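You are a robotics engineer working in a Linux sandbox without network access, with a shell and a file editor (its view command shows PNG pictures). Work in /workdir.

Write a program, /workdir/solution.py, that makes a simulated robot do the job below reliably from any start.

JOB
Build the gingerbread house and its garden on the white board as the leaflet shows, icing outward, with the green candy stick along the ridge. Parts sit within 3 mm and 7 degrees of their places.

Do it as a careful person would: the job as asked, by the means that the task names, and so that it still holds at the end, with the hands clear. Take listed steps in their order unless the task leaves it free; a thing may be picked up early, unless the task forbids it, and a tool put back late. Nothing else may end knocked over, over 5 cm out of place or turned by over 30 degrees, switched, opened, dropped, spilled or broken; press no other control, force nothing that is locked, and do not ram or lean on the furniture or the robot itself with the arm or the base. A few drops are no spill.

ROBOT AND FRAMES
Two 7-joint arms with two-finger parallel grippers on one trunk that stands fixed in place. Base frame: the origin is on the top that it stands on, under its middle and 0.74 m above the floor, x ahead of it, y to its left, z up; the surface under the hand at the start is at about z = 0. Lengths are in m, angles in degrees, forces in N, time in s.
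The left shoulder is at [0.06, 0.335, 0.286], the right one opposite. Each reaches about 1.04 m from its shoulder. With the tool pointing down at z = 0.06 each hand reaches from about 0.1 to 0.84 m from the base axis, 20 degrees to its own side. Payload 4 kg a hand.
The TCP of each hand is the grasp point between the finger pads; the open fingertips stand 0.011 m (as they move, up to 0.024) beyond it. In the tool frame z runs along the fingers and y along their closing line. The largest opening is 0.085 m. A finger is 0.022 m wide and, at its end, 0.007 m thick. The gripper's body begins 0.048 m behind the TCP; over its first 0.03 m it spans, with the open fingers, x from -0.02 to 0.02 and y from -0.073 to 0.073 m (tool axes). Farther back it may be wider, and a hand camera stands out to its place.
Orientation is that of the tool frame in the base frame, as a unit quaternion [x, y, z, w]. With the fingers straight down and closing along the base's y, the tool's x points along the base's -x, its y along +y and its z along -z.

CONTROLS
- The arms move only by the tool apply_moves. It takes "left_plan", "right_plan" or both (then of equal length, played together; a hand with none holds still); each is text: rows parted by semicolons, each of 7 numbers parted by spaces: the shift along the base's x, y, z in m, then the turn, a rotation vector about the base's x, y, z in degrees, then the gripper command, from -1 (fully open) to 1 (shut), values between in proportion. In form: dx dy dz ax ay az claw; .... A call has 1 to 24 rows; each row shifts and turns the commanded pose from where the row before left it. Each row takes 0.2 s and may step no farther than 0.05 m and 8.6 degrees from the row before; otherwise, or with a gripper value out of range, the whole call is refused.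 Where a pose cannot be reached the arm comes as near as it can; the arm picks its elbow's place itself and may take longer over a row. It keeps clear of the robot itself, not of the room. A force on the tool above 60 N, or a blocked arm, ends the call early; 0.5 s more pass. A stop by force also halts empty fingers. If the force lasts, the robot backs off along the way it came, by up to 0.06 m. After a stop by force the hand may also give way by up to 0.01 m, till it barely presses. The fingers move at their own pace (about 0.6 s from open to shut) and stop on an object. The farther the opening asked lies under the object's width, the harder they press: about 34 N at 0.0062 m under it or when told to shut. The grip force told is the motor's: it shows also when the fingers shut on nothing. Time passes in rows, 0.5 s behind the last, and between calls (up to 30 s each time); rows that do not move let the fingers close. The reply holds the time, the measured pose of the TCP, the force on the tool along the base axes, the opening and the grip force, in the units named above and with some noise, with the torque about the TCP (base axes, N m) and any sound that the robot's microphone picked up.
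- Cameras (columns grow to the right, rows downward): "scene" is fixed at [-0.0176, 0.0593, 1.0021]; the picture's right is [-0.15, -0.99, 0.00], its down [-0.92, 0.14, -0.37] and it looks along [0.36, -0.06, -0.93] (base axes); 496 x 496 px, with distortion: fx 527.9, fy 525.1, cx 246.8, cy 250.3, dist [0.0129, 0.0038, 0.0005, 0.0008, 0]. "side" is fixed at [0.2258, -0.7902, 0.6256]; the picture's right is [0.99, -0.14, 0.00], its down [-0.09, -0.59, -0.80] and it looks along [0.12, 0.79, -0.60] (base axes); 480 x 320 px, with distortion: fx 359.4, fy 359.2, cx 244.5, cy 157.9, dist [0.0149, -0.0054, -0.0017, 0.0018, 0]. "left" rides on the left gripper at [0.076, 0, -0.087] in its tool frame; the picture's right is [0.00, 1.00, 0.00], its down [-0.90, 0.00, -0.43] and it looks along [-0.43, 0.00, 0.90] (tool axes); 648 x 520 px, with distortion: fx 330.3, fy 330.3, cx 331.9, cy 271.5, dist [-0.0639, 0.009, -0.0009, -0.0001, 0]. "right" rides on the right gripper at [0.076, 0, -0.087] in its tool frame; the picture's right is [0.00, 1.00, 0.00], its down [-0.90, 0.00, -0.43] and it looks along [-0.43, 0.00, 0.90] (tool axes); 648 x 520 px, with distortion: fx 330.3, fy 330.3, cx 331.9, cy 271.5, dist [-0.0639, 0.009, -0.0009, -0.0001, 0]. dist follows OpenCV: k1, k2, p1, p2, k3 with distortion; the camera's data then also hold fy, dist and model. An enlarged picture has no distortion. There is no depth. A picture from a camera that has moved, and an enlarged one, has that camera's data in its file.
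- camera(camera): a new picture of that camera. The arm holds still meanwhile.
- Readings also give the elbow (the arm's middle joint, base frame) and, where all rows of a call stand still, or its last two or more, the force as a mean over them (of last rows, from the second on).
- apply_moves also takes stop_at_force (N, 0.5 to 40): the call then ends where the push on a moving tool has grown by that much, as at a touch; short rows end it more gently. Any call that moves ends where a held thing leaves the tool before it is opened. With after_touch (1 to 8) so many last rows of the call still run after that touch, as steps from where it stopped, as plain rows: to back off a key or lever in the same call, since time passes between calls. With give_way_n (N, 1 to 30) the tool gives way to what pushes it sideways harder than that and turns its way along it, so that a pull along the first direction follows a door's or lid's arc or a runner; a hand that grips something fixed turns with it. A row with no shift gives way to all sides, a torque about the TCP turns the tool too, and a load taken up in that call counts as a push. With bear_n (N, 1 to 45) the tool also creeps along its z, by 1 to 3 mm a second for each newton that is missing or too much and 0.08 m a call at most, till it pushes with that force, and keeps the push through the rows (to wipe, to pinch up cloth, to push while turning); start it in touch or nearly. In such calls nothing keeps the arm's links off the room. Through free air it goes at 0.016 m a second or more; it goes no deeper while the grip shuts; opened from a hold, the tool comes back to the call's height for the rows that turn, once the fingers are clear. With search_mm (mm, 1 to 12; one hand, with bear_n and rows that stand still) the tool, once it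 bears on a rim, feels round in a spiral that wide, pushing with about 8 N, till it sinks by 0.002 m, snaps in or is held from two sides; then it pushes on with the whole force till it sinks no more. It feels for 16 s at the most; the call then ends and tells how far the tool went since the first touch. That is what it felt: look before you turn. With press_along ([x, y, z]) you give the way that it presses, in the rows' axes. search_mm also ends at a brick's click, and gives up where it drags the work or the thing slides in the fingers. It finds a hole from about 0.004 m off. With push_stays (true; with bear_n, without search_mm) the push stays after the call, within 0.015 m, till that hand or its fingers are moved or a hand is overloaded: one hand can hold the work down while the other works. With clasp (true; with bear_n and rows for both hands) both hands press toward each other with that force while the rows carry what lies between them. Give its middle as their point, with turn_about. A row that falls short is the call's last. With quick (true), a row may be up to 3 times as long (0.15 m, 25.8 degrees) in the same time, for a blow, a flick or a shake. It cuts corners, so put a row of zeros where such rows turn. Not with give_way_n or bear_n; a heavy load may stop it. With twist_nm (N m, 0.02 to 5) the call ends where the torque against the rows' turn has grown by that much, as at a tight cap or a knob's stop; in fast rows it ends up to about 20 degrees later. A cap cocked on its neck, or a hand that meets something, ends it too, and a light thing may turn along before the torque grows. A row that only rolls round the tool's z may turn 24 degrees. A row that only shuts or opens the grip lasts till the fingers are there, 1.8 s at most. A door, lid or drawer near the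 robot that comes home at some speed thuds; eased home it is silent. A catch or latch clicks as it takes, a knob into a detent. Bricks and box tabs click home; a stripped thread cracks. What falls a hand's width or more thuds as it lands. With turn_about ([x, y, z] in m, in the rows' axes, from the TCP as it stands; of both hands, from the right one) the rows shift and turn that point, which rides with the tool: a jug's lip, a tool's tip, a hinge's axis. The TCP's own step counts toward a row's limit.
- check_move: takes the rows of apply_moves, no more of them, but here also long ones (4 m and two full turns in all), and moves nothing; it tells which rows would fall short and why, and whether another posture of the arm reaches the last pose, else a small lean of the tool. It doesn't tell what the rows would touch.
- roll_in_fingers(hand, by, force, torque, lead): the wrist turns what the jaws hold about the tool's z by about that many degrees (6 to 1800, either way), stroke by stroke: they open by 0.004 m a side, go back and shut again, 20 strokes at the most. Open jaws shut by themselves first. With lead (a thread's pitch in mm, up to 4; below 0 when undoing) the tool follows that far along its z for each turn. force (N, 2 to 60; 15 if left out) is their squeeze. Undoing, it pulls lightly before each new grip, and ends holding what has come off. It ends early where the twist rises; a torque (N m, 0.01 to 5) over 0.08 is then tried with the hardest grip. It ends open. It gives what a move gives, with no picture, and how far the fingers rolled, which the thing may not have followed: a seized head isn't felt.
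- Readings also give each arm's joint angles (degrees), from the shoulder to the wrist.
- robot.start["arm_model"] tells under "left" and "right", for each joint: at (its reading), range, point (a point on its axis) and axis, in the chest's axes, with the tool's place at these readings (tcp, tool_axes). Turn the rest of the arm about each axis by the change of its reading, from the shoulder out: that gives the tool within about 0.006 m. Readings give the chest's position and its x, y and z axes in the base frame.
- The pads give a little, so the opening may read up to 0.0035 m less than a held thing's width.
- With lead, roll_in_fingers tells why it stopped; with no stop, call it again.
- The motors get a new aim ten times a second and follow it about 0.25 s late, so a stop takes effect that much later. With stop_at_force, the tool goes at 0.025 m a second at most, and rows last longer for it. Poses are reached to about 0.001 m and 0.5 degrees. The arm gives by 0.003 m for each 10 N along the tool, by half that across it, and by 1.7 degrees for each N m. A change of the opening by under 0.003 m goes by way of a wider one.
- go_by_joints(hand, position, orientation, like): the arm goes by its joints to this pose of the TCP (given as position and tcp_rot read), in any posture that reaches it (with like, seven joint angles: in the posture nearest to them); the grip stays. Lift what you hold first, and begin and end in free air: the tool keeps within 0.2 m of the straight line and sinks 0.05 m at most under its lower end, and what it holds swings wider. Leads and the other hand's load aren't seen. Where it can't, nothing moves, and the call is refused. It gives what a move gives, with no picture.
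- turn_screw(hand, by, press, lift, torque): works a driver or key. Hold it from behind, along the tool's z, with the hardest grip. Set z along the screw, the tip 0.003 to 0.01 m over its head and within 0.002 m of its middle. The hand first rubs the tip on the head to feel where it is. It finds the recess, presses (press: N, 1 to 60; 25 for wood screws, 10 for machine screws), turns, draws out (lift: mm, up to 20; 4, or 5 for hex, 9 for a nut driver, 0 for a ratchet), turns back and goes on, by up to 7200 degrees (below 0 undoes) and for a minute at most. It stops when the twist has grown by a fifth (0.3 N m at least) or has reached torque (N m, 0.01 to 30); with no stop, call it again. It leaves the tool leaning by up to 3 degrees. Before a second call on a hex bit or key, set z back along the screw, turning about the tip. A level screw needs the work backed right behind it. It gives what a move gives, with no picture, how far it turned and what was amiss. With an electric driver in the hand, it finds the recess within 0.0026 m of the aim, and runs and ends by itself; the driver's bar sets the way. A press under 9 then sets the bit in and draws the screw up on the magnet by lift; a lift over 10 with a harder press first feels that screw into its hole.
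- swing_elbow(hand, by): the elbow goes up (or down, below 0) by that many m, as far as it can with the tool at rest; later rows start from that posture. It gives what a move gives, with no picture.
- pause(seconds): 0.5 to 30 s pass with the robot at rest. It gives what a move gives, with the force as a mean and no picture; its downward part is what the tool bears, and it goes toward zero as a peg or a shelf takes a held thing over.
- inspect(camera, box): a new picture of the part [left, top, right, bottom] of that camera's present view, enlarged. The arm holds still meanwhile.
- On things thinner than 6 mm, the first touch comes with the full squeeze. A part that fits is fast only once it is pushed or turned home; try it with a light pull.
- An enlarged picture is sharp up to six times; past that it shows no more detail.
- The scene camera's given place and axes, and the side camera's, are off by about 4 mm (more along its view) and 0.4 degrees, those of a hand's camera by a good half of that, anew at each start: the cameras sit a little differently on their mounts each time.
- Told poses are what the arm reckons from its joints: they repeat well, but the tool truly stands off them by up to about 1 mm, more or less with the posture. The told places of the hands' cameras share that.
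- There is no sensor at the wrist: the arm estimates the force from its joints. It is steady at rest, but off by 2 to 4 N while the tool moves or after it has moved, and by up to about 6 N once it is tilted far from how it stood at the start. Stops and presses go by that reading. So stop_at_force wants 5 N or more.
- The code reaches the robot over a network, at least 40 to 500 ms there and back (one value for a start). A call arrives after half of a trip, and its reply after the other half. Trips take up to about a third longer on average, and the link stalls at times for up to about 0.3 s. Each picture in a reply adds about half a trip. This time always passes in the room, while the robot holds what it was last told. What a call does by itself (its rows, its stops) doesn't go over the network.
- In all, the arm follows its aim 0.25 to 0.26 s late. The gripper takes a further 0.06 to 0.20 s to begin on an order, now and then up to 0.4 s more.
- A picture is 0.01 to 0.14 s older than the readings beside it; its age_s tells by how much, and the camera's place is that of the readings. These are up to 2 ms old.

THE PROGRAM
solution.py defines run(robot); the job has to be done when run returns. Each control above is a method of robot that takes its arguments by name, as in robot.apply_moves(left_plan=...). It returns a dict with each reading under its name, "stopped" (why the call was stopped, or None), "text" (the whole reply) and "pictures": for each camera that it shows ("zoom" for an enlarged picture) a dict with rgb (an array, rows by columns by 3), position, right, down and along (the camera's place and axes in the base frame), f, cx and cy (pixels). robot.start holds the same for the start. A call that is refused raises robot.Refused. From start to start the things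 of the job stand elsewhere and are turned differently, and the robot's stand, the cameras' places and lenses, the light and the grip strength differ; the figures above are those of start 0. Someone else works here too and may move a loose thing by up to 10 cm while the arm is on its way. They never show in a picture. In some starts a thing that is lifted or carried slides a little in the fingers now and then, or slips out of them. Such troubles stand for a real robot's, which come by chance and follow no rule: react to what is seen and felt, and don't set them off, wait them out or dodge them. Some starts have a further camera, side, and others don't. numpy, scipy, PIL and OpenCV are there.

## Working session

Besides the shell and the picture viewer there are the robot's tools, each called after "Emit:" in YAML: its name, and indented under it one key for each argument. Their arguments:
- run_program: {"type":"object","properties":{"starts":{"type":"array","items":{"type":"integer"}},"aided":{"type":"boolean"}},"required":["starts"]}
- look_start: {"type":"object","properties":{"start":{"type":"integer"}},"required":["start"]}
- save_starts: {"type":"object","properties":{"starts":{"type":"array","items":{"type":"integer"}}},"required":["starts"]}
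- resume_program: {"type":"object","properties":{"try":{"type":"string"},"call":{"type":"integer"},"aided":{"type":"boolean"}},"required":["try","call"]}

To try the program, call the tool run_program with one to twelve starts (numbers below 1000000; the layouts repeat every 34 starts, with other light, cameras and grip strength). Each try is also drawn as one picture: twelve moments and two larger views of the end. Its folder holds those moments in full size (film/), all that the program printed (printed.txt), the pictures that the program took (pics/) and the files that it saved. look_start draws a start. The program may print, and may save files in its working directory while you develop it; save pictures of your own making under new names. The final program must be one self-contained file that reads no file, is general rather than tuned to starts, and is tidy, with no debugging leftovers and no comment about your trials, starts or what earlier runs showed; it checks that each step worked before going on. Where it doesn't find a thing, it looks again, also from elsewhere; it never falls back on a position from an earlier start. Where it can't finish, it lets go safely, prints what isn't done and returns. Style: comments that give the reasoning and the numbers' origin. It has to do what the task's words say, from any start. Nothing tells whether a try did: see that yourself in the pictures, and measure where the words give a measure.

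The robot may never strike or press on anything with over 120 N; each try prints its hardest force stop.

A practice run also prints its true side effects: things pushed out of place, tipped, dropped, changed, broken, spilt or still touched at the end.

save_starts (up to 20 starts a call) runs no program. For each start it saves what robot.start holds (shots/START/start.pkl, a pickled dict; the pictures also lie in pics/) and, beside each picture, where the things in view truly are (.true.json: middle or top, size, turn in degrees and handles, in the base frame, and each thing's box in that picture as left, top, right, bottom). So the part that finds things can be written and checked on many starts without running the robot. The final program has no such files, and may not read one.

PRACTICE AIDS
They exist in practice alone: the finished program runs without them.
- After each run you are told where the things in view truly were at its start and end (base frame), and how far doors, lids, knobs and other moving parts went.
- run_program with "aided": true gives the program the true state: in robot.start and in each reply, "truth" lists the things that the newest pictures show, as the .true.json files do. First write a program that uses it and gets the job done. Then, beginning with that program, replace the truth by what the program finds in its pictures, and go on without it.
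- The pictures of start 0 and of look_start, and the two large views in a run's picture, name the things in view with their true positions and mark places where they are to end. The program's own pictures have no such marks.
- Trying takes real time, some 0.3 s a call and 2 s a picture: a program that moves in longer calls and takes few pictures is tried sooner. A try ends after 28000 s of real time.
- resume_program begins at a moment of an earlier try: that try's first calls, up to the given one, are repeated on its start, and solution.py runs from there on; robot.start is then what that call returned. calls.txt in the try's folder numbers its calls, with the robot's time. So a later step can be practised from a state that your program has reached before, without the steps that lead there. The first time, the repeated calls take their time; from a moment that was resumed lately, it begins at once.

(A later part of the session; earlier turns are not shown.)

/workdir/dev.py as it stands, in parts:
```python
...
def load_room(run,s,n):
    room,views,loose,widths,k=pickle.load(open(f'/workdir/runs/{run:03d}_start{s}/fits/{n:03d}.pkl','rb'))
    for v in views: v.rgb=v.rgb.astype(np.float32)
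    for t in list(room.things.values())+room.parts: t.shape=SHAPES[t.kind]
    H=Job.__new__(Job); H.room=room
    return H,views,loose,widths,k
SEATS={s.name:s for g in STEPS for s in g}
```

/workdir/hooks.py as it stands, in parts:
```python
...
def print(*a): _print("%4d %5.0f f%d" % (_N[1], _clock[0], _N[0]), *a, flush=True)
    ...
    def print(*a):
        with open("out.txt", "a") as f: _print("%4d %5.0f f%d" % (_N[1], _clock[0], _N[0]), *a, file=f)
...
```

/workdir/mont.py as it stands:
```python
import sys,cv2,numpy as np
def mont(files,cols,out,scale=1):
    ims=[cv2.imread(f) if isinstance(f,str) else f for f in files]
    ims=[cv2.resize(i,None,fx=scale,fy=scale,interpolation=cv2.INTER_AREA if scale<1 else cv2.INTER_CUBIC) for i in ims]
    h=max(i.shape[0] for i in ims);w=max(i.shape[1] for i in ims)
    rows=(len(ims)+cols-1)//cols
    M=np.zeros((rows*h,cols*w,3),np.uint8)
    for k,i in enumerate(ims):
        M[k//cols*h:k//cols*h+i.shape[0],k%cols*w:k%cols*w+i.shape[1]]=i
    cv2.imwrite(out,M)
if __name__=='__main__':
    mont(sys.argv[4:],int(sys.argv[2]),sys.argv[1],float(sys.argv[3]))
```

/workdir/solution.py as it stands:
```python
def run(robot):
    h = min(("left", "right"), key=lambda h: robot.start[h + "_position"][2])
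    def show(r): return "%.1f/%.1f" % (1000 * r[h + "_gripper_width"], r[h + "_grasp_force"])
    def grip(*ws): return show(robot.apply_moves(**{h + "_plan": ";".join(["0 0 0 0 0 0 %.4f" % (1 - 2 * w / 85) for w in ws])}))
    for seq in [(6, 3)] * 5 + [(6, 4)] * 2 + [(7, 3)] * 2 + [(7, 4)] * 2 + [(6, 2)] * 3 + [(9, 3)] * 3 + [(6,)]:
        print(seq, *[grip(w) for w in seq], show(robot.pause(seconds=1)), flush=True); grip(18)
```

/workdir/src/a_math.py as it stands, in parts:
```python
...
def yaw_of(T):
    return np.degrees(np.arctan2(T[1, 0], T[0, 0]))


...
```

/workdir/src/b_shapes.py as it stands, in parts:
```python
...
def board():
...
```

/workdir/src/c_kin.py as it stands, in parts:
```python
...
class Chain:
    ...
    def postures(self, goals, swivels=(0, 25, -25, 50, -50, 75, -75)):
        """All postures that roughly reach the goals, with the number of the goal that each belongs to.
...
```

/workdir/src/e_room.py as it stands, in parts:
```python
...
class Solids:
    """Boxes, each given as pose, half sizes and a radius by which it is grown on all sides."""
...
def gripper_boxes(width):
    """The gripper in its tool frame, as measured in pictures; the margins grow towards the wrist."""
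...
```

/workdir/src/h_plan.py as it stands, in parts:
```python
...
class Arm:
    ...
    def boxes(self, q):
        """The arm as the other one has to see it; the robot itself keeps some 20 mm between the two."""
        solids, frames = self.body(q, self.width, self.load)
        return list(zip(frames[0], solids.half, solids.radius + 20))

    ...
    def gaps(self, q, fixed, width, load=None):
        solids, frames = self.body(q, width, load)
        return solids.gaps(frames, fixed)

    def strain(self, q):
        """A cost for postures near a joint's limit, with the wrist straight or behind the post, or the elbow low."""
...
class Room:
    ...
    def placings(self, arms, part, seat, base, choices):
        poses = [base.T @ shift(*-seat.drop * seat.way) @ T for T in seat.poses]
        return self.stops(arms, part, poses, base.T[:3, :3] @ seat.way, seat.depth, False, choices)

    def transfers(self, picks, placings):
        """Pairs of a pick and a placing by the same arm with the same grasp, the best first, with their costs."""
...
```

```bash
cd /workdir && cat > t10.py <<'E'
from dev import *
def blockers(room,boxes_T,width,without=None,load=None):
    S=Solids(gripper_boxes(width)); out=[]
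    named=[('table',[TABLE]),('post',POST),('colL',room.arms[0].column),('colR',room.arms[1].column)]+[(t.kind,t.boxes()) for t in list(room.things.values())+room.parts if t is not without]
    for n,b in named:
        g=S.gaps((boxes_T@S.T)[None],Solids(b))[0]
        if g<6: out.append((n,round(g,1)))
    return out
room=load_room(13,11,38)[0].room; seat=SEATS['left fence']; board=room.things['board']
for g in GRASPS['fence'][:6]:
    T=board.T@seat.poses[0]@g.T
    print(blockers(room,T,12),[ (len(q),a.strain(q).min().round(1) if len(q) else None) for a in room.arms for q in [a.chain.postures(T[None])[0]]])
print({k:(t.T[:2,3].round(),round(yaw_of(t.T))) for k,t in room.things.items()})
room=load_room(13,8,59)[0].room; seat=SEATS['lollipop']; board=room.things['board']
part=room.parts[-1]
picks=room.picks(part); pl=room.placings(room.arms,part,seat,board,GRASPS[part.kind]); tr=room.transfers(picks,pl)
for p in picks: print(p.arm.name,p.grasp.T[:3,2].round(2),p.grasp.T[:3,0].round(1),round(p.cost,1),p.before.round())
for c,p,q in tr: print(c,p.arm.name,p.after.round(),q.before.round())
print([a.q for a in room.arms])
E
python t10.py
```

```text
[('roof', np.float64(-4.0))] [(25, np.float64(0.0)), (0, None)]
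[('roof', np.float64(-4.0))] [(25, np.float64(0.0)), (0, None)]
[('wall', np.float64(5.7)), ('door gable', np.float64(5.1)), ('roof', np.float64(-12.0)), ('stick', np.float64(-2.0))] [(26, np.float64(0.0)), (24, np.float64(1.1))]
[('wall', np.float64(5.7)), ('door gable', np.float64(5.1)), ('roof', np.float64(-12.0)), ('stick', np.float64(-2.0))] [(26, np.float64(0.0)), (25, np.float64(0.9))]
[('roof', np.float64(1.0))] [(26, np.float64(0.0)), (0, None)]
[('roof', np.float64(1.0))] [(26, np.float64(0.0)), (0, None)]
{'board': (array([ 306., -146.]), 14), 'large rack': (array([268., 127.]), -114), 'small rack': (array([ 309., -366.]), -90), 'leaflet': (array([480., -23.]), -87)}
left [-0.87  0.   -0.5 ] [-0.5  0.   0.9] 2.1 [ 94.  57. -31.  70.  42.  81.  29.]
left [-0.87  0.   -0.5 ] [ 0.5  0.  -0.9] 2.1 [  94.   57.  -31.   70.   42.   81. -151.]
left [-0.97  0.   -0.26] [-0.3  0.   1. ] 1.2 [ 82.  49. -34.  83.  36.  64.  35.]
left [-0.97  0.   -0.26] [ 0.3  0.  -1. ] 1.2 [  82.   49.  -34.   83.   36.   64. -145.]
left [-1.  0. -0.] [-0.  0.  1.] 0.1 [91. 39.  1. 93. -9. 46. 77.]
left [-1.  0. -0.] [-0.  0.  1.] 0.3 [ 68.  45. -37.  92.  26.  49.  48.]
left [-1.  0. -0.] [ 0.  0. -1.] 0.1 [  91.   39.    1.   93.   -9.   46. -103.]
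left [-1.  0. -0.] [ 0.  0. -1.] 0.3 [  68.   45.  -37.   92.   26.   49. -132.]
left [-0.87  0.    0.5 ] [0.5 0.  0.9] 0.3 [ 70.  44.   3. 102. -53.  51. 134.]
left [-0.87  0.    0.5 ] [0.5 0.  0.9] 0.4 [ 90.  48.  35. 103. -70.  69. 145.]
left [-0.87  0.    0.5 ] [0.5 0.  0.9] 0.4 [ 90.  48.  35. 103. 110. -69. -35.]
left [-0.87  0.    0.5 ] [-0.5  0.  -0.9] 0.3 [ 70.  44.   3. 102. -53.  51. -46.]
left [-0.87  0.    0.5 ] [-0.5  0.  -0.9] 0.4 [ 90.  48.  35. 103. -70.  69. -35.]
left [-0.87  0.    0.5 ] [-0.5  0.  -0.9] 0.4 [ 90.  48.  35. 103. 110. -69. 145.]
left [-0.71  0.    0.71] [0.7 0.  0.7] 0.9 [ 61.  53.   3. 100. -63.  62. 151.]
left [-0.71  0.    0.71] [0.7 0.  0.7] 1.1 [ 61.  53.   3. 100. 117. -62. -29.]
left [-0.71  0.    0.71] [0.7 0.  0.7] 1.0 [ 79.  57.  32. 101. 103. -82. -22.]
right [-0.71  0.    0.71] [0.7 0.  0.7] 1.8 [  70.   53.   34.  127.  -40.   71. -159.]
right [-0.71  0.    0.71] [0.7 0.  0.7] 1.6 [ 24.  53. -29. 125.  -3.  52. 150.]
right [-0.71  0.    0.71] [0.7 0.  0.7] 2.3 [  85.   65.   58.  127.  -47.   88. -142.]
5.943305116081658 left [  92.   57.  -30.   75.   44.   76. -152.] [ 37.  63.  28.  75. -75.  96. -36.]
5.9435505090126775 left [ 92.  57. -30.  75.  44.  76.  28.] [ 37.  63.  28.  75. -75.  96. 144.]
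[array([-25.2, -12.8,  57.9,  85.5,  11.1, 101.3, -15.5]), array([  32.3,   14.1,    7.9,  129.3,  -29.1,   30.7, -101.2])]
```

```bash
cd /workdir && ls && wc -l src/*.py && cat build.sh && cat src/a_math.py src/b_shapes.py src/c_kin.py
```

```text
__pycache__
build.sh
dev.py
hooks.py
leaflets.pkl
lg.py
m2.py
m3.py
m4.py
meas.py
mont.py
pics
rb.py
runs
shots
solution.py
src
start0
strips.py
t1.py
t10.py
t2.py
t3.py
t4.py
t5.py
t6.py
t7.py
t8.py
t9.py
v
   83 src/a_math.py
  209 src/b_shapes.py
   82 src/c_kin.py
  213 src/d_vision.py
   81 src/e_room.py
  106 src/f_search.py
  102 src/g_kit.py
  234 src/h_plan.py
  161 src/i_hands.py
  246 src/j_job.py
 1517 total
#!/bin/bash
cd /workdir
python - "$@" <<'P'
import glob,sys
s='\n\n'.join(open(f).read() for f in sorted(glob.glob('src/*.py')))
if 'final' not in sys.argv: s+=open('hooks.py').read()
open('solution.py','w').write(s); compile(s,'s','exec'); print(len(s.splitlines()),'lines')
P
import itertools

import cv2
import numpy as np
from scipy.ndimage import gaussian_filter1d
from scipy.sparse.csgraph import dijkstra
from scipy.spatial.transform import Rotation

HANDS = ("left", "right")


class Failed(Exception):
    """A step did not work; the text says why."""


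# ---------------------------------------------------------------- poses (4 x 4, mm and degrees)

def vec(*values):
    return np.array(values, float)


def unit(v):
    return v / np.maximum(np.linalg.norm(v, axis=-1, keepdims=True), 1e-12)


def pose(rotation, position):
    T = np.eye(4)
    T[:3, :3], T[:3, 3] = rotation, position
    return T


def shift(x=0.0, y=0.0, z=0.0):
    return pose(np.eye(3), (x, y, z))


def turn(x=0.0, y=0.0, z=0.0):
    """The turn by this rotation vector."""
    return pose(cv2.Rodrigues(np.radians(vec(x, y, z)))[0], (0, 0, 0))


def flat(x, y, yaw, z=0.0):
    return shift(x, y, z) @ turn(z=yaw)


def small(six):
    return shift(*six[:3]) @ turn(*six[3:])


def inv(T):
    return pose(T[:3, :3].T, -T[:3, :3].T @ T[:3, 3])


def apply(T, points):
    return points @ T[:3, :3].T + T[:3, 3]


def step(a, b):
    """Shift and rotation vector from pose a to pose b, in the axes that both are given in."""
    return np.r_[b[:3, 3] - a[:3, 3], Rotation.from_matrix(b[:3, :3] @ a[:3, :3].T).as_rotvec(degrees=True)]


def moved(T, six):
    """The pose T after such a step."""
    return pose(turn(*six[3:])[:3, :3] @ T[:3, :3], T[:3, 3] + six[:3])


def apart(a, b):
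    """Distance and angle between two poses."""
    d = step(a, b)
    return np.linalg.norm(d[:3]), np.linalg.norm(d[3:])


def yaw_of(T):
    return np.degrees(np.arctan2(T[1, 0], T[0, 0]))


def turns_about(axis, angles):
    """One rotation matrix for each angle (radians) about the same unit axis."""
    K = np.cross(np.eye(3), axis)
    return np.eye(3) + np.sin(angles)[:, None, None] * K + (1 - np.cos(angles))[:, None, None] * (K @ K)


DOWN = turn(y=180)  # fingers straight down, closing along y, the camera on the side of -x
# ---------------------------------------------------------------- the kit
# All sizes were measured in close pictures of the parts. A plate's frame has x along it, z up from the
# line that it rests on, and its iced face looking along -y.

COLOURS = {"table": (88, 112, 86), "board": (195, 190, 180), "hole": (105, 98, 90), "wood": (170, 128, 72),
           "ginger": (130, 76, 38), "green": (40, 105, 50), "red": (160, 32, 38), "pink": (175, 135, 130),
           "white": (195, 195, 190), "yellow": (205, 160, 25), "paper": (190, 178, 155), "dark": (40, 40, 40),
           "pad": (100, 98, 98), "robot": (185, 180, 178)}
MATERIALS = list(COLOURS)
PLATE = 3.3  # half of a plate's thickness


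class Shape:
    """Flat faces for drawing, with their edges for fitting, and boxes for keeping clear of it."""

    def __init__(self):
        self.faces, self.boxes, self.marks = [], [], []

    def prism(self, loops, half, material, T=np.eye(4), front=None):
        """An outline in x and z (anticlockwise; holes after it, clockwise), this thick along y."""
        near, far = ([apply(T, np.insert(np.array(loop, float), 1, y, 1)) for loop in loops] for y in (-half, half))
        self.faces += [(near, front or material), ([loop[::-1] for loop in far], material)]
        for a, b in zip(near, far):
            self.faces += [([np.array([a[k], a[k - 1], b[k - 1], b[k]])], material) for k in range(len(a))]
        return self

    def block(self, low, high, material, T=np.eye(4)):
        loop = [(low[0], low[2]), (high[0], low[2]), (high[0], high[2]), (low[0], high[2])]
        return self.prism([loop], (high[1] - low[1]) / 2, material, T @ shift(y=(high[1] + low[1]) / 2))

    def tube(self, path, radii, material, T=np.eye(4), sides=14):
        """A round body along a path in x and z."""
        path = np.insert(np.array(path, float), 1, 0, 1)
        across = np.cross(vec(0, 1, 0), unit(np.gradient(path, axis=0)))
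        angles = np.linspace(0, 2 * np.pi, sides, endpoint=False)[:, None]
        rings = [apply(T, p + r * (np.cos(angles) * u + np.sin(angles) * vec(0, 1, 0)))
                 for p, u, r in zip(path, across, np.broadcast_to(radii, len(path)))]
        self.faces += [([rings[0][::-1]], material), ([rings[-1]], material)]
        for a, b in zip(rings, rings[1:]):
            self.faces += [([np.array([a[k - 1], a[k], b[k], b[k - 1]])], material) for k in range(sides)]
        return self

    def box(self, low, high, T=np.eye(4)):
        self.boxes.append((T @ shift(*np.add(low, high) / 2), np.subtract(high, low) / 2))
        return self

    def slabs(self, *spans):
        """Boxes of a plate's thickness, each given as half width, bottom and top."""
        for half, bottom, top in spans:
            self.box((-half, -PLATE, bottom), (half, PLATE, top))
        return self

    def finish(self):
        self.normals = np.array([unit(np.cross(f[0], np.roll(f[0], -1, 0)).sum(0)) for f, _ in self.faces])
        self.offsets = np.array([n @ f[0][0] for n, (f, _) in zip(self.normals, self.faces)])
        self.materials = np.array([MATERIALS.index(m) for _, m in self.faces])
        found = {}
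        for i, (loops, _) in enumerate(self.faces):
            for loop in loops:
                for a, b in zip(loop, np.roll(loop, -1, 0)):
                    found.setdefault(frozenset((tuple(a.round(3)), tuple(b.round(3)))), []).append((a, b, i))
        pairs = [e for e in found.values() if len(e) == 2]
        self.edges = np.array([e[0][:2] for e in pairs])
        self.edge_faces = np.array([(e[0][2], e[1][2]) for e in pairs])
        self.sharp = (self.normals[self.edge_faces[:, 0]] * self.normals[self.edge_faces[:, 1]]).sum(1) < 0.6
        self.corners = np.unique(self.edges.reshape(-1, 3), axis=0)
        self.middle = (self.corners.min(0) + self.corners.max(0)) / 2
        self.radius = np.linalg.norm(self.corners - self.middle, axis=1).max()
        return self


def mirrored(half):
    """The whole outline from its right half, given from the bottom up."""
    left = [(-x, z) for x, z in half[::-1] if x > 0]
    return list(half) + left


def arc(x, z, radius, start, end, count):
    angles = np.radians(np.linspace(start, end, count))
    return list(zip(x + radius * np.cos(angles), z + radius * np.sin(angles)))


def rounded(x, z, radius, middle=0.0):
    """A rectangle of these half sizes with round corners."""
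    return mirrored(arc(x - radius, middle - z + radius, radius, -90, 0, 4)
                    + arc(x - radius, middle + z - radius, radius, 0, 90, 4))


def tab(half):
    return [(half - 1.5, -10), (half, -8), (half, 0)]


APEX = 105.5  # the gables' peak over the board; their slopes fall at 45 degrees
SLOPE = shift(z=APEX) @ turn(y=45)  # x down the right-hand slope, z out of it


def gable(doorway):
    lug = apply(SLOPE, vec((61, 0, 0), (61, 0, 7.5), (59.5, 0, 10), (48.5, 0, 10), (47, 0, 7.5), (47, 0, 0)))
    half = [(35, 0), (36.2, 2.5), (36.2, 29.5), (43.8, 29.5), (43.8, 2.5), (45, 0), (56, 0), (56, APEX - 56)]
    half = doorway + half + [(x, z) for x, _, z in lug] + [(0, APEX)]
    shape = Shape().prism([mirrored(half)], PLATE, "ginger").slabs((56, 0, APEX - 56))
    shape.box((0, -PLATE, -66), (66, PLATE, 0), SLOPE)
    for side in (np.eye(4), turn(z=180)):
        shape.box((60, -PLATE, -30), (79, PLATE, 0), side @ SLOPE).box((47, -PLATE, 0), (61, PLATE, 10), side @ SLOPE)
    return shape.finish()


def kit():
    boughs = [(31, 0), (31, 4), (19, 24.2), (24.7, 24.2), (14, 45), (18.7, 45)]
    wall = tab(25) + [(60, 0), (60, 59), (50, 59), (48.8, 56.5), (48.8, 29.5), (41.2, 29.5), (41.2, 56.5), (40, 59)]
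    fence = tab(18) + [(28, 0), (28, 26), (21, 34), (14, 26), (7, 34), (0, 26)]
    tabbed = tab(15) + boughs + [(9.6, 62), (5, 62), (3.8, 59.5), (3.8, 31)]
    pointed = [(3.8, 31), (3.8, 2.5), (5, 0)] + boughs + [(0, 80)]
    lug_holes = [[(x - 4.2, 29), (x - 4.2, 44.4), (x + 4.2, 44.4), (x + 4.2, 29)] for x in (-45, 45)]
    hook = [(12.5 - x, z) for x, z in arc(0, 65, 12.5, 0, 180, 9)]
    ball = np.radians(np.linspace(11, 172, 11))
    return {
        "wall": Shape().prism([mirrored(wall)], PLATE, "ginger").slabs((60, 0, 59), (25, -10, 0)).finish(),
        "door gable": gable(arc(0, 28, 13, 84, 0, 6) + [(13, 0)]),
        "window gable": gable([]),
        "roof": Shape().prism([rounded(68, 45, 3, 45)] + lug_holes, PLATE, "ginger").slabs((68, 0, 90)).finish(),
        "door": Shape().prism([mirrored(tab(11) + [(16, 0)] + arc(0, 30, 16, 0, 82, 6))], PLATE, "ginger")
                       .slabs((16, 0, 38), (11, -10, 46)).finish(),
        "fence": Shape().prism([mirrored(fence)], PLATE, "ginger").slabs((28, 0, 34), (18, -10, 0)).finish(),
        "tabbed tree": Shape().prism([mirrored(tabbed)], PLATE, "ginger")
                              .slabs((15, -10, 0), (31, 0, 14), (25, 14, 34), (19, 34, 53), (14, 53, 62)).finish(),
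        "pointed tree": Shape().prism([mirrored(pointed)], PLATE, "ginger")
                               .slabs((31, 0, 14), (25, 14, 34), (19, 34, 53), (14, 53, 66), (7, 66, 80)).finish(),
        # The round parts stand on their origin. A cane's hook points along x.
        "cane": Shape().tube([(0, 0)] + hook + [(25, 59)], 4, "pink")
                       .box((-4, -4, 0), (4, 4, 70)).box((-4, -4, 59), (29, 4, 81.5)).finish(),
        "stick": Shape().tube([(0, 0), (0, 130)], 5.5, "white").box((-5.5, -5.5, 0), (5.5, 5.5, 130)).finish(),
        "lollipop": Shape().tube([(0, 0), (0, 54.3)], 2.5, "white")
                           .tube([(0, z) for z in 67 - 13 * np.cos(ball)], 13 * np.sin(ball), "yellow")
                           .box((-2.5, -2.5, 0), (2.5, 2.5, 55)).box((-12, -12, 55), (12, 12, 79)).finish(),
    }


def slab(half_x, half_y, height, radius, material):
    """A board or rack; its origin is the middle of its top."""
    shape = Shape().prism([rounded(half_x, half_y, radius)], height / 2, material, shift(z=-height / 2) @ turn(x=-90))
    return shape.box((-half_x, -half_y, -height), (half_x, half_y, 0))


def board():
    shape = slab(130, 100, 20, 5, "board")
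    slots = [(-65, 25, 3.8, 25.6), (15, 25, 3.8, 25.6), (86, 35, 15.6, 3.8), (-25, -30, 11.6, 3.8),
             (-79, -82, 18.6, 3.8), (29, -82, 18.6, 3.8)]
    loops = [[(x - a, y - b), (x + a, y - b), (x + a, y + b), (x - a, y + b)] for x, y, a, b in slots]
    loops += [arc(x, y, radius, 0, 330, 12) for x, y, radius in ((-55, -58, 4.4), (5, -58, 4.4), (95, -60, 3))]
    # The openings look dark from the foot of their 1.2 mm chamfer on.
    shape.marks = [np.insert(np.array(loop, float), 2, -1.2, 1) for loop in loops]
    return shape.finish()


SHAPES = kit()
SHAPES["board"] = board()
SHAPES["large rack"] = slab(80, 135, 22, 4, "wood").finish()
SHAPES["small rack"] = slab(75, 135, 22, 4, "wood").finish()
# The leaflet is A3 and leans back by 30 degrees on a stand; its origin is the middle of its lower edge.
SHAPES["leaflet"] = (Shape().block((-210, 0, 0), (210, 4, 297), "paper", turn(x=-30))
                     .box((-210, 0, 0), (210, 6, 297), turn(x=-30)).box((-210, 140, 0), (210, 200, 240))
                     .box((-210, 70, 0), (210, 140, 120)).finish())
REST_HEIGHT = {"board": 20, "large rack": 22, "small rack": 22, "leaflet": 0}

# Where the kit's parts stand in the racks: in a row 46 mm apart, on their shoulders or 11 mm deep.
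RACK_PLACES = {
    "large rack": [("wall", shift(0, -115)), ("wall", shift(0, -69)),
                   ("door gable", shift(0, -23, -11)), ("window gable", shift(0, 23, -11)),
                   ("roof", shift(0, 69, -11)), ("roof", shift(0, 115, -11))],
    "small rack": [("door", shift(-30, -115)), ("fence", shift(-30, -69)), ("fence", shift(-30, -23)),
                   ("tabbed tree", shift(-30, 23)), ("pointed tree", shift(-30, 69, -11)),
                   ("cane", flat(45, -50, 90, -18) @ turn(y=2.5)), ("cane", flat(45, 10, 90, -18) @ turn(y=2.5)),
                   ("stick", shift(45, 70, -18))],
}


def finger_tip(width):
    """How far the fingertips stand beyond the TCP: each finger swings on a link 57.1 mm long."""
    return np.sqrt(57.1 ** 2 - (width / 2 - 5) ** 2) - 32.5


def finger_links(width):
    """The inner and the outer link of the finger on the +y side: a frame with z along it, length and half width."""
    inner, tip = width / 2, finger_tip(width)
    elbow = (np.interp(width, (0, 25, 85), (55, 58, 61)), np.interp(width, (0, 25, 85), (-60, -66, -85)))
    for a, b, half in (((inner + 8.2, tip - 43), (13.2, -75), 19), ((inner + 25, tip - 49), elbow, 7.5)):
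        y, z = np.subtract(b, a)
        yield shift(0, *a) @ turn(x=np.degrees(np.arctan2(-y, z))), np.hypot(y, z), half


def finger_pads(width):
    shape, tip = Shape(), finger_tip(width)
    outline = mirrored([(11, tip - 37.5)] + arc(6, tip - 5, 5, 0, 90, 4))
    for side in (1, -1):
        shape.prism([outline], 0.5, "dark", shift(y=side * (width / 2 + 0.5)))
        shape.prism([outline], 2.8, "pad", shift(y=side * (width / 2 + 3.81)))
    return shape.finish()


def finger_bodies(width):
    """What else of the gripper its own camera sees; drawn a little large, since it only hides things."""
    shape, inner, tip = Shape(), width / 2, finger_tip(width)
    for side in (np.eye(4), turn(z=180)):
        shape.block((-8, inner + 6.5, tip - 45), (8, inner + 14, tip - 6), "dark", side)
        shape.block((-8, inner + 6.5, tip - 56), (8, inner + 31, tip - 38), "dark", side)
        for frame, length, half in finger_links(width):
            shape.block((-half, -7, -6), (half, 7, length + 6), "dark", side @ frame)
    return shape.block((-14, -25, -70), (14, 25, -45), "dark").finish()
# ---------------------------------------------------------------- the arms' kinematics

class Chain:
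    """One arm, from robot.start["arm_model"]. Every method works on a whole batch."""

    def __init__(self, model, chest):
        self.limits = np.array(model["range"], float)
        points = apply(chest, 1000 * np.array(model["point"]))
        axes = unit(np.array(model["axis"]) @ chest[:3, :3].T)
        tool = chest @ pose(Rotation.from_matrix(np.array(model["tool_axes"]).T).as_matrix(),
                            1000 * np.array(model["tcp"]))
        # Turn each joint back to zero, where the arm points straight up.
        for j, angle in enumerate(model["at"]):
            back = shift(*points[j]) @ turn(*(-angle * axes[j])) @ shift(*-points[j])
            points[j + 1:], axes[j + 1:] = apply(back, points[j + 1:]), axes[j + 1:] @ back[:3, :3].T
            tool = back @ tool
        self.points, self.axes, self.tool = points, axes, tool
        self.signs = np.sign(axes[:, 1] + axes[:, 2])
        self.shoulder = points[1]
        self.upper, self.fore = points[3, 2] - points[1, 2], points[5, 2] - points[3, 2]
        self.hand = tool[2, 3] - points[5, 2]

    def forward(self, q):
        """Tool poses, and each joint's point and axis, for the postures q."""
        q = np.radians(np.atleast_2d(q))
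        R, t = np.tile(np.eye(3), (len(q), 1, 1)), np.zeros((len(q), 3))
        points, axes = np.empty((len(q), 7, 3)), np.empty((len(q), 7, 3))
        for j in range(7):
            points[:, j], axes[:, j] = R @ self.points[j] + t, R @ self.axes[j]
            R = R @ turns_about(self.axes[j], q[:, j])
            t = points[:, j] - R @ self.points[j]
        T = np.tile(np.eye(4), (len(q), 1, 1))
        T[:, :3, :3], T[:, :3, 3] = R @ self.tool[:3, :3], R @ self.tool[:3, 3] + t
        return T, points, axes

    def refine(self, q, goals, rounds=4):
        """The postures nearest to q that reach the goals, and whether they do."""
        q = np.array(q, float)
        for k in range(rounds + 1):
            T, points, axes = self.forward(q)
            spin = np.cross(T[:, :3, :3], goals[:, :3, :3], axis=1).sum(2) / 2
            error = np.c_[(goals[:, :3, 3] - T[:, :3, 3]) / self.hand, spin]
            if k < rounds:
                J = np.concatenate([np.cross(axes, T[:, None, :3, 3] - points) / self.hand, axes], 2)
                gain = np.linalg.solve(J.transpose(0, 2, 1) @ J + 1e-3 * np.eye(6), error[..., None])
                q += np.degrees(J @ gain)[..., 0]
        return q, np.abs(error).max(1) < 0.005

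    def slack(self, q):
        """Degrees left to the nearest joint limit."""
        return np.minimum(q - self.limits[:, 0], self.limits[:, 1] - q).min(-1)

    def postures(self, goals, swivels=(0, 25, -25, 50, -50, 75, -75)):
        """All postures that roughly reach the goals, with the number of the goal that each belongs to.

        The closed form for a ball-jointed shoulder and wrist gives them for each swivel of the elbow
        (0 is straight up); refine then takes care of the real arm's small offsets.
        """
        index = np.repeat(np.arange(len(goals)), len(swivels))
        swivel = np.radians(np.tile(swivels, len(goals)))[:, None]
        line = goals[index, :3, 3] - self.hand * goals[index, :3, 2] - self.shoulder
        reach, along = np.linalg.norm(line, axis=1, keepdims=True), unit(line)
        up = unit(vec(0, 0, 1) - along * along[:, 2:])
        out = up * np.cos(swivel) + np.cross(along, up) * np.sin(swivel)
        cos = np.clip((self.upper ** 2 + reach ** 2 - self.fore ** 2) / (2 * self.upper * reach), -1, 1)
        upper = along * cos + out * np.sqrt(1 - cos ** 2)
        hinge = np.cross(out, along)
        bend = np.arccos(np.clip((unit(line - self.upper * upper) * upper).sum(1), -1, 1))
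        shoulder = np.stack([np.cross(hinge, upper), hinge, upper], 2)
        forearm = shoulder @ turns_about(vec(0, 1, 0), bend)
        wrist = forearm.transpose(0, 2, 1) @ goals[index, :3, :3] @ self.tool[:3, :3].T

        def zyz(R, side):
            return np.c_[np.arctan2(side * R[:, 1, 2], side * R[:, 0, 2]),
                         side * np.arccos(np.clip(R[:, 2, 2], -1, 1)),
                         np.arctan2(side * R[:, 2, 1], -side * R[:, 2, 0])]

        sides = list(itertools.product((1, -1), repeat=2))
        q = np.degrees(np.vstack([np.c_[zyz(shoulder, a), bend, zyz(wrist, b)] for a, b in sides])) * self.signs
        index = np.tile(index, len(sides))
        keep = (self.slack(q) > 2) & np.tile(cos[:, 0] < 0.995, len(sides))
        return q[keep], index[keep]
```

```bash
cd /workdir && cat src/d_vision.py src/e_room.py
```

```text
# ---------------------------------------------------------------- pictures, and fitting shapes to them

class View:
    """A picture without distortion, and the pose of the camera that took it."""

    def __init__(self, picture):
        self.f, self.centre = picture["f"], vec(picture["cx"], picture["cy"])
        rgb = np.ascontiguousarray(picture["rgb"])
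        if picture.get("dist") is not None:
            ideal = np.array([(self.f, 0, picture["cx"]), (0, self.f, picture["cy"]), (0, 0, 1)])
            real = ideal.copy()
            real[1, 1] = picture.get("fy", self.f)
            rgb = cv2.undistort(rgb, real, np.array(picture["dist"], float), None, ideal)
        self.rgb = rgb.astype(np.float32)
        self.size = vec(*rgb.shape[1::-1])
        axes = np.array([picture["right"], picture["down"], picture["along"]]).T
        self.T = pose(Rotation.from_matrix(axes).as_matrix(), 1000 * np.array(picture["position"]))

    def pixels(self, seen):
        """Pixels of points that are given in the camera's frame."""
        return self.centre + self.f * seen[..., :2] / np.maximum(seen[..., 2:], 1e-3)

    def project(self, points):
        return self.pixels(apply(inv(self.T), points))

    def inside(self, pixels, margin=0):
        return ((pixels >= margin) & (pixels <= self.size - 1 - margin)).all(-1)

    def rays(self, pixels):
        pixels = np.asarray(pixels, float)
        return np.concatenate([(pixels - self.centre) / self.f, np.ones_like(pixels[..., :1])], -1) @ self.T[:3, :3].T

    def on_level(self, pixels, z):
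        rays = self.rays(pixels)
        return self.T[:3, 3] + rays * (z - self.T[2, 3]) / np.minimum(rays[..., 2:], -1e-3)

    def colours(self, pixels):
        maps = np.asarray(pixels, np.float32)
        return cv2.remap(self.rgb, maps[..., 0], maps[..., 1], cv2.INTER_LINEAR, borderMode=cv2.BORDER_REPLICATE)


def clipped(loop, near=15.0):
    """The part of a loop that lies before the camera."""
    if loop[:, 2].min() >= near:
        return loop
    kept = []
    for a, b in zip(loop, np.roll(loop, -1, 0)):
        if a[2] >= near:
            kept.append(a)
        if (a[2] >= near) != (b[2] >= near):
            kept.append(a + (b - a) * (near - a[2]) / (b[2] - a[2]))
    return np.array(kept).reshape(-1, 3)


def render(view, bodies):
    """For each pixel: one over the depth, the number of the body (-1: the table) and its material.

    bodies are pairs of a shape and its pose in the camera's frame.
    """
    width, height = view.size.astype(int)
    nearness = np.zeros((height, width), np.float32)
    which, material = np.full((height, width), -1, np.int16), np.zeros((height, width), np.int8)
    us = ((np.arange(width) - view.centre[0]) / view.f).astype(np.float32)
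    vs = ((np.arange(height) - view.centre[1]) / view.f).astype(np.float32)
    for number, (shape, T) in enumerate(bodies):
        normals = shape.normals @ T[:3, :3].T
        offsets = shape.offsets + normals @ T[:3, 3]
        for i in np.flatnonzero(offsets < -1e-3):
            loops = [np.clip(view.pixels(c), -2e4, 2e4) for c in (clipped(apply(T, p)) for p in shape.faces[i][0])
                     if len(c)]
            if not loops:
                continue
            x0, y0 = np.maximum(np.floor(loops[0].min(0)), 0).astype(int)
            x1, y1 = np.minimum(np.ceil(loops[0].max(0)) + 1, view.size).astype(int)
            if x1 <= x0 or y1 <= y0:
                continue
            mask = np.zeros((y1 - y0, x1 - x0), np.uint8)
            cv2.fillPoly(mask, [np.round((p - (x0, y0)) * 16).astype(np.int32) for p in loops], 1, shift=4)
            a, b, c = normals[i] / offsets[i]
            depths = np.maximum(apply(T, shape.faces[i][0][0])[:, 2], 15)
            near = np.clip(a * us[x0:x1] + b * vs[y0:y1, None] + c, 1 / depths.max(), 1 / depths.min())
            area = np.s_[y0:y1, x0:x1]
            front = (mask > 0) & (near > nearness[area])
            nearness[area][front], which[area][front], material[area][front] = near[front], number, shape.materials[i]
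    return nearness, which, material


# Differences of log colour don't depend on exposure or colour cast. Brightness counts least, since
# shadows change it as much as materials do.
FEATURES = vec((1, -1, 0), (0, 0.6, -0.6), (0.12, 0.17, 0.06))
SIGNATURES = np.log(np.array(list(COLOURS.values())) + 8.0) @ FEATURES.T


class Edges:
    """Points on the visible edges of some bodies, and the colour steps found near each in a picture."""

    def __init__(self, view, bodies, tracked, reach):
        self.view = view
        nearness, which, material = render(view, bodies)
        parts = [(np.full(len(p[0]), k), *p) for k in tracked for p in [self.outline(view, *bodies[k])]]
        body, points, ways, marks = (np.concatenate(column) for column in zip(*parts))
        poses = np.array([T for _, T in bodies])[body]
        seen = np.einsum("nij,nj->ni", poses[:, :3, :3], points) + poses[:, :3, 3]
        pixels = view.pixels(seen)
        along = unit(view.pixels(seen + 0.1 * np.einsum("nij,nj->ni", poses[:, :3, :3], ways)) - pixels)
        normals = np.c_[-along[:, 1], along[:, 0]]
        keep = view.inside(pixels, 5) & (seen[:, 2] > 20)
        body, points, marks, seen, pixels, normals = (a[keep] for a in (body, points, marks, seen, pixels, normals))

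        # What the drawing shows on the two sides tells whether an edge is visible, and how it should look.
        sides = [tuple(np.round(pixels + s * normals).astype(int).T[::-1]) for s in (-2.5, 2.5)]
        slack = 3 + 8 * seen[:, 2] / view.f
        hidden = [(nearness[s] > 1 / np.maximum(seen[:, 2] - np.where(which[s] == body, 3 * slack, slack), 1))
                  for s in sides]
        own = [which[s] == body for s in sides]
        before, after = material[sides[0]], material[sides[1]]
        keep = ~hidden[0] & ~hidden[1] & np.where(marks, own[0] & own[1], own[0] | own[1])
        before = np.where(marks, MATERIALS.index("hole"), before)
        self.body, self.points, self.normals = body[keep], points[keep], normals[keep]
        self.pixels, self.scale = pixels[keep], seen[keep, 2] / view.f
        self.contrast = SIGNATURES[after[keep]] - SIGNATURES[before[keep]]
        self.distinct = np.linalg.norm(self.contrast, axis=1) > 0.05
        self.search(reach)

    @staticmethod
    def outline(view, shape, T):
        """Points every 5 pixels on creases, silhouettes and marks, with the edges' directions."""
        eye = inv(T)[:3, 3]
        facing = (shape.normals @ eye > shape.offsets)[shape.edge_faces]
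        edges = shape.edges[(facing[:, 0] != facing[:, 1]) | (facing[:, 0] & shape.sharp)]
        count = len(edges)
        edges = np.concatenate([edges] + [np.stack([m, np.roll(m, -1, 0)], 1) for m in shape.marks])
        ends = np.clip(view.pixels(apply(T, edges)), -2000, 2600)
        lengths = np.linalg.norm(ends[:, 1] - ends[:, 0], axis=1)
        counts = np.where(lengths > 1.5, np.ceil(lengths / 5), 0).astype(int)
        edge = np.repeat(np.arange(len(edges)), counts)
        part = (np.arange(len(edge)) - np.repeat(np.cumsum(counts) - counts, counts) + 0.5) / counts[edge]
        ways = edges[edge, 1] - edges[edge, 0]
        return edges[edge, 0] + part[:, None] * ways, unit(ways), edge >= count

    def search(self, reach):
        """The peaks of the expected colour step along each normal: their offsets (pixels) and merits."""
        self.offsets = self.merits = np.zeros((len(self.pixels), 1))
        if not len(self.pixels):
            return
        span = int(np.clip(reach / np.median(self.scale), 3, 70)) + 4
        steps = np.arange(-span, span + 1.0)
        line = self.pixels[:, None] + steps[:, None] * self.normals[:, None]
        along = np.c_[self.normals[:, 1], -self.normals[:, 0]][:, None]
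        profile = sum(self.view.colours(line + s * along) for s in (-1.2, 0, 1.2)) / 3
        slope = gaussian_filter1d(profile, 1.0, 1, order=1) / (gaussian_filter1d(profile, 3.0, 1) + 8) @ FEATURES.T
        answer = np.where(self.distinct[:, None], np.einsum("nsk,nk->ns", slope, unit(self.contrast)),
                          np.abs(slope[..., 2]))
        a, b, c = answer[:, :-2], answer[:, 1:-1], answer[:, 2:]
        peak = (b > a) & (b >= c) & (b > 0.006)
        self.offsets = steps[1:-1] + np.where(peak, 0.5 * (c - a) / np.maximum(2 * b - a - c, 1e-9), 0)
        self.merits = np.where(peak, b ** 2 / (b ** 2 + 0.02 ** 2) * np.sqrt(np.abs(b) / b.max(1, keepdims=True)
                                                                             .clip(1e-6)), 0)

    def shifts(self, bodies):
        """How far (pixels) each point lies along its normal when the bodies have these poses."""
        poses = np.array([T for _, T in bodies])[self.body]
        seen = np.einsum("nij,nj->ni", poses[:, :3, :3], self.points) + poses[:, :3, 3]
        return ((self.view.pixels(seen) - self.pixels) * self.normals).sum(1)

    def match(self, shifts, width):
        """The likeliest peak for each point: its distance (mm) and its weight (0 to 1)."""
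        misses = (self.offsets - shifts[:, None]) * self.scale[:, None]
        weights = self.merits * np.exp(-0.5 * (misses / np.hypot(width, 0.8 * self.scale)[:, None]) ** 2)
        best = np.arange(len(shifts)), weights.argmax(1)
        return misses[best], weights[best]


class Fit:
    """Finds the numbers x for which drawn edges lie on the edges in the pictures.

    scene(x, k) gives the bodies in the frame of view k's camera; the first `tracked` of them are fitted,
    the others only hide things or lie behind them. sigma is how far each number is expected to be from 0.
    Each of the widths (mm) is one round, from coarse to fine.
    """

    def __init__(self, views, scene, tracked, sigma, widths):
        sigma = np.array(sigma, float)
        self.x = np.zeros(len(sigma))
        for width in widths:
            self.edges = [Edges(v, scene(self.x, k), range(tracked), 2.5 * width) for k, v in enumerate(views)]

            def shifts(x):
                return [e.shifts(scene(x, k)) for k, e in enumerate(self.edges)]

            def in_mm(values):
                return np.concatenate([v * e.scale for v, e in zip(values, self.edges)])

            here = in_mm(shifts(self.x))
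            J = np.array([(in_mm(shifts(self.x + 0.05 * d)) - here) / 0.05 for d in np.eye(len(sigma))]).T
            # Neighbouring points err together: 10 mm of edge count as one measurement of 0.25 mm.
            trust = np.concatenate([np.where(e.distinct, 1, 0.5) * 5 * e.scale / 10 / (0.25 ** 2 + (0.3 * e.scale) ** 2)
                                    for e in self.edges])
            for narrow in np.linspace(1, 0.5, 6):
                matches = [e.match(s, width * narrow) for e, s in zip(self.edges, shifts(self.x))]
                misses, weights = (np.concatenate(column) for column in zip(*matches))
                W = J.T * (weights * trust)
                self.information = W @ J + np.diag(sigma ** -2.0)
                self.x = self.x + np.linalg.solve(self.information, W @ misses - self.x / sigma ** 2)
        self.matches = [e.match(s, 0.5) for e, s in zip(self.edges, shifts(self.x))]

    def support(self, body=None):
        """The share of a body's distinct edges that the pictures confirm, and their length (mm)."""
        found = length = 0.0
        for edges, (_, weights) in zip(self.edges, self.matches):
            lengths = 5 * edges.scale * edges.distinct * (body is None or edges.body == body)
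            found, length = found + lengths @ (weights > 0.12), length + lengths.sum()
        return found / max(length, 1e-6), length
# ---------------------------------------------------------------- the room, and keeping clear of it

class Solids:
    """Boxes, each given as pose, half sizes and a radius by which it is grown on all sides."""

    def __init__(self, boxes):
        self.T, self.half, self.radius = (np.array(column, float) for column in zip(*boxes))

    def gaps(self, frames, fixed, cap=30.0):
        """The least distance to the fixed solids, for each set of poses that these solids may take."""
        frames = frames.reshape(-1, 4, 4)
        own = np.arange(len(frames)) % len(self.T)
        bounds = (np.linalg.norm(self.half, axis=1) + self.radius)[own] + cap
        # Only pairs count in which the ball around one box comes near the other box.
        centres = np.linalg.inv(fixed.T)[:, :3].astype(np.float32) @ frames[:, :, 3].T.astype(np.float32)
        outside = np.maximum(np.abs(centres) - fixed.half[..., None].astype(np.float32), 0)
        j, i = np.nonzero(np.sqrt((outside * outside).sum(1)) < fixed.radius[:, None] + bounds)
        R, t = fixed.T[j, :3, :3].transpose(0, 2, 1) @ frames[i, :3, :3], centres[j, :, i]
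        a, b = fixed.half[j], self.half[own[i]]

        # Two boxes are at least as far apart as their shadows on any axis. The best axis is a face's
        # normal, the cross of two edges, or the line between the nearest corners.
        near = t
        for _ in range(3):
            inner = np.clip(((np.clip(near, -a, a) - t)[:, None] @ R)[:, 0], -b, b)
            near = t + (R @ inner[..., None])[..., 0]
        mine, theirs = R.transpose(0, 2, 1), np.broadcast_to(np.eye(3), R.shape)
        crosses = np.cross(theirs[:, :, None], mine[:, None]).reshape(-1, 9, 3)
        axes = unit(np.concatenate([theirs, mine, crosses, (near - np.clip(near, -a, a))[:, None]], 1) + 1e-9)
        between = np.abs(axes @ t[..., None]) - np.abs(axes) @ a[..., None] - np.abs(axes @ R) @ b[..., None]
        least = np.full(len(frames) // len(self.T), cap)
        np.minimum.at(least, i // len(self.T), between.max((1, 2)) - fixed.radius[j] - self.radius[own[i]])
        return least


def span(low, high, radius=0.0, T=np.eye(4)):
    return T @ shift(*np.add(low, high) / 2), np.subtract(high, low) / 2, radius


def gripper_boxes(width):
    """The gripper in its tool frame, as measured in pictures; the margins grow towards the wrist."""
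    inner, tip = width / 2, finger_tip(width)
    boxes = [span((-20, -38, -80), (20, 38, -47), 2),        # palm
             span((-20, -25, -125), (20, 25, -100), 22),     # body
             span((-60, -20, -122), (-30, 20, -78), 4),      # plug
             span((57, -22, -120), (99, 22, -75), 5),        # camera
             span((-20, -25, -165), (60, 25, -140), 25),     # wrist flange
             span((0, 0, -310), (0, 0, -170), 56)]           # wrist
    for side in (np.eye(4), turn(z=180)):
        boxes += [span((-11, inner, tip - 37.5), (11, inner + 7, tip), 0, side),
                  span((-7.5, inner + 6.5, tip - 45), (7.5, inner + 13, tip - 6.5), 0.3, side),
                  span((-7.5, inner + 6.5, tip - 56), (7.5, inner + 31, tip - 39), 1, side),
                  span((-7.5, 30, -90), (7.5, 66, np.interp(width, (0, 85), (-55, -78))), 2, side)]
        for frame, length, half in finger_links(width):
            boxes.append(span((-half, -6, -6), (half, 6, length + 6), 1, side @ frame))
    return boxes


class Thing:
    """A shape whose pose is given on its base: a rack, the board, a hand, or none for the table."""

    def __init__(self, kind, local, base=None):
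        self.kind, self.shape, self.local, self.base = kind, SHAPES[kind], local, base

    @property
    def T(self):
        return self.local if self.base is None else self.base.T @ self.local

    def put(self, T, base=None):
        self.local, self.base = T if base is None else inv(base.T) @ T, base

    def boxes(self, T=None):
        # Only the scene camera measures the leaflet, so it gets a wide margin.
        T = self.T if T is None else T
        return [(T @ frame, half, 12 * (self.kind == "leaflet")) for frame, half in self.shape.boxes]


TABLE = span((-2000, -2000, -100), (2000, 2000, 0))
# The camera post between the arms: its foot, its bracket, and its pole that leans back by 8 degrees.
POST = [span((-20, -20, 0), (20, 20, 15), 40), span((-70, -27, 0), (75, 27, 110), 10),
        span((0, 0, 110), (0, 0, 750), 35, shift(-15) @ turn(y=-8))]
```

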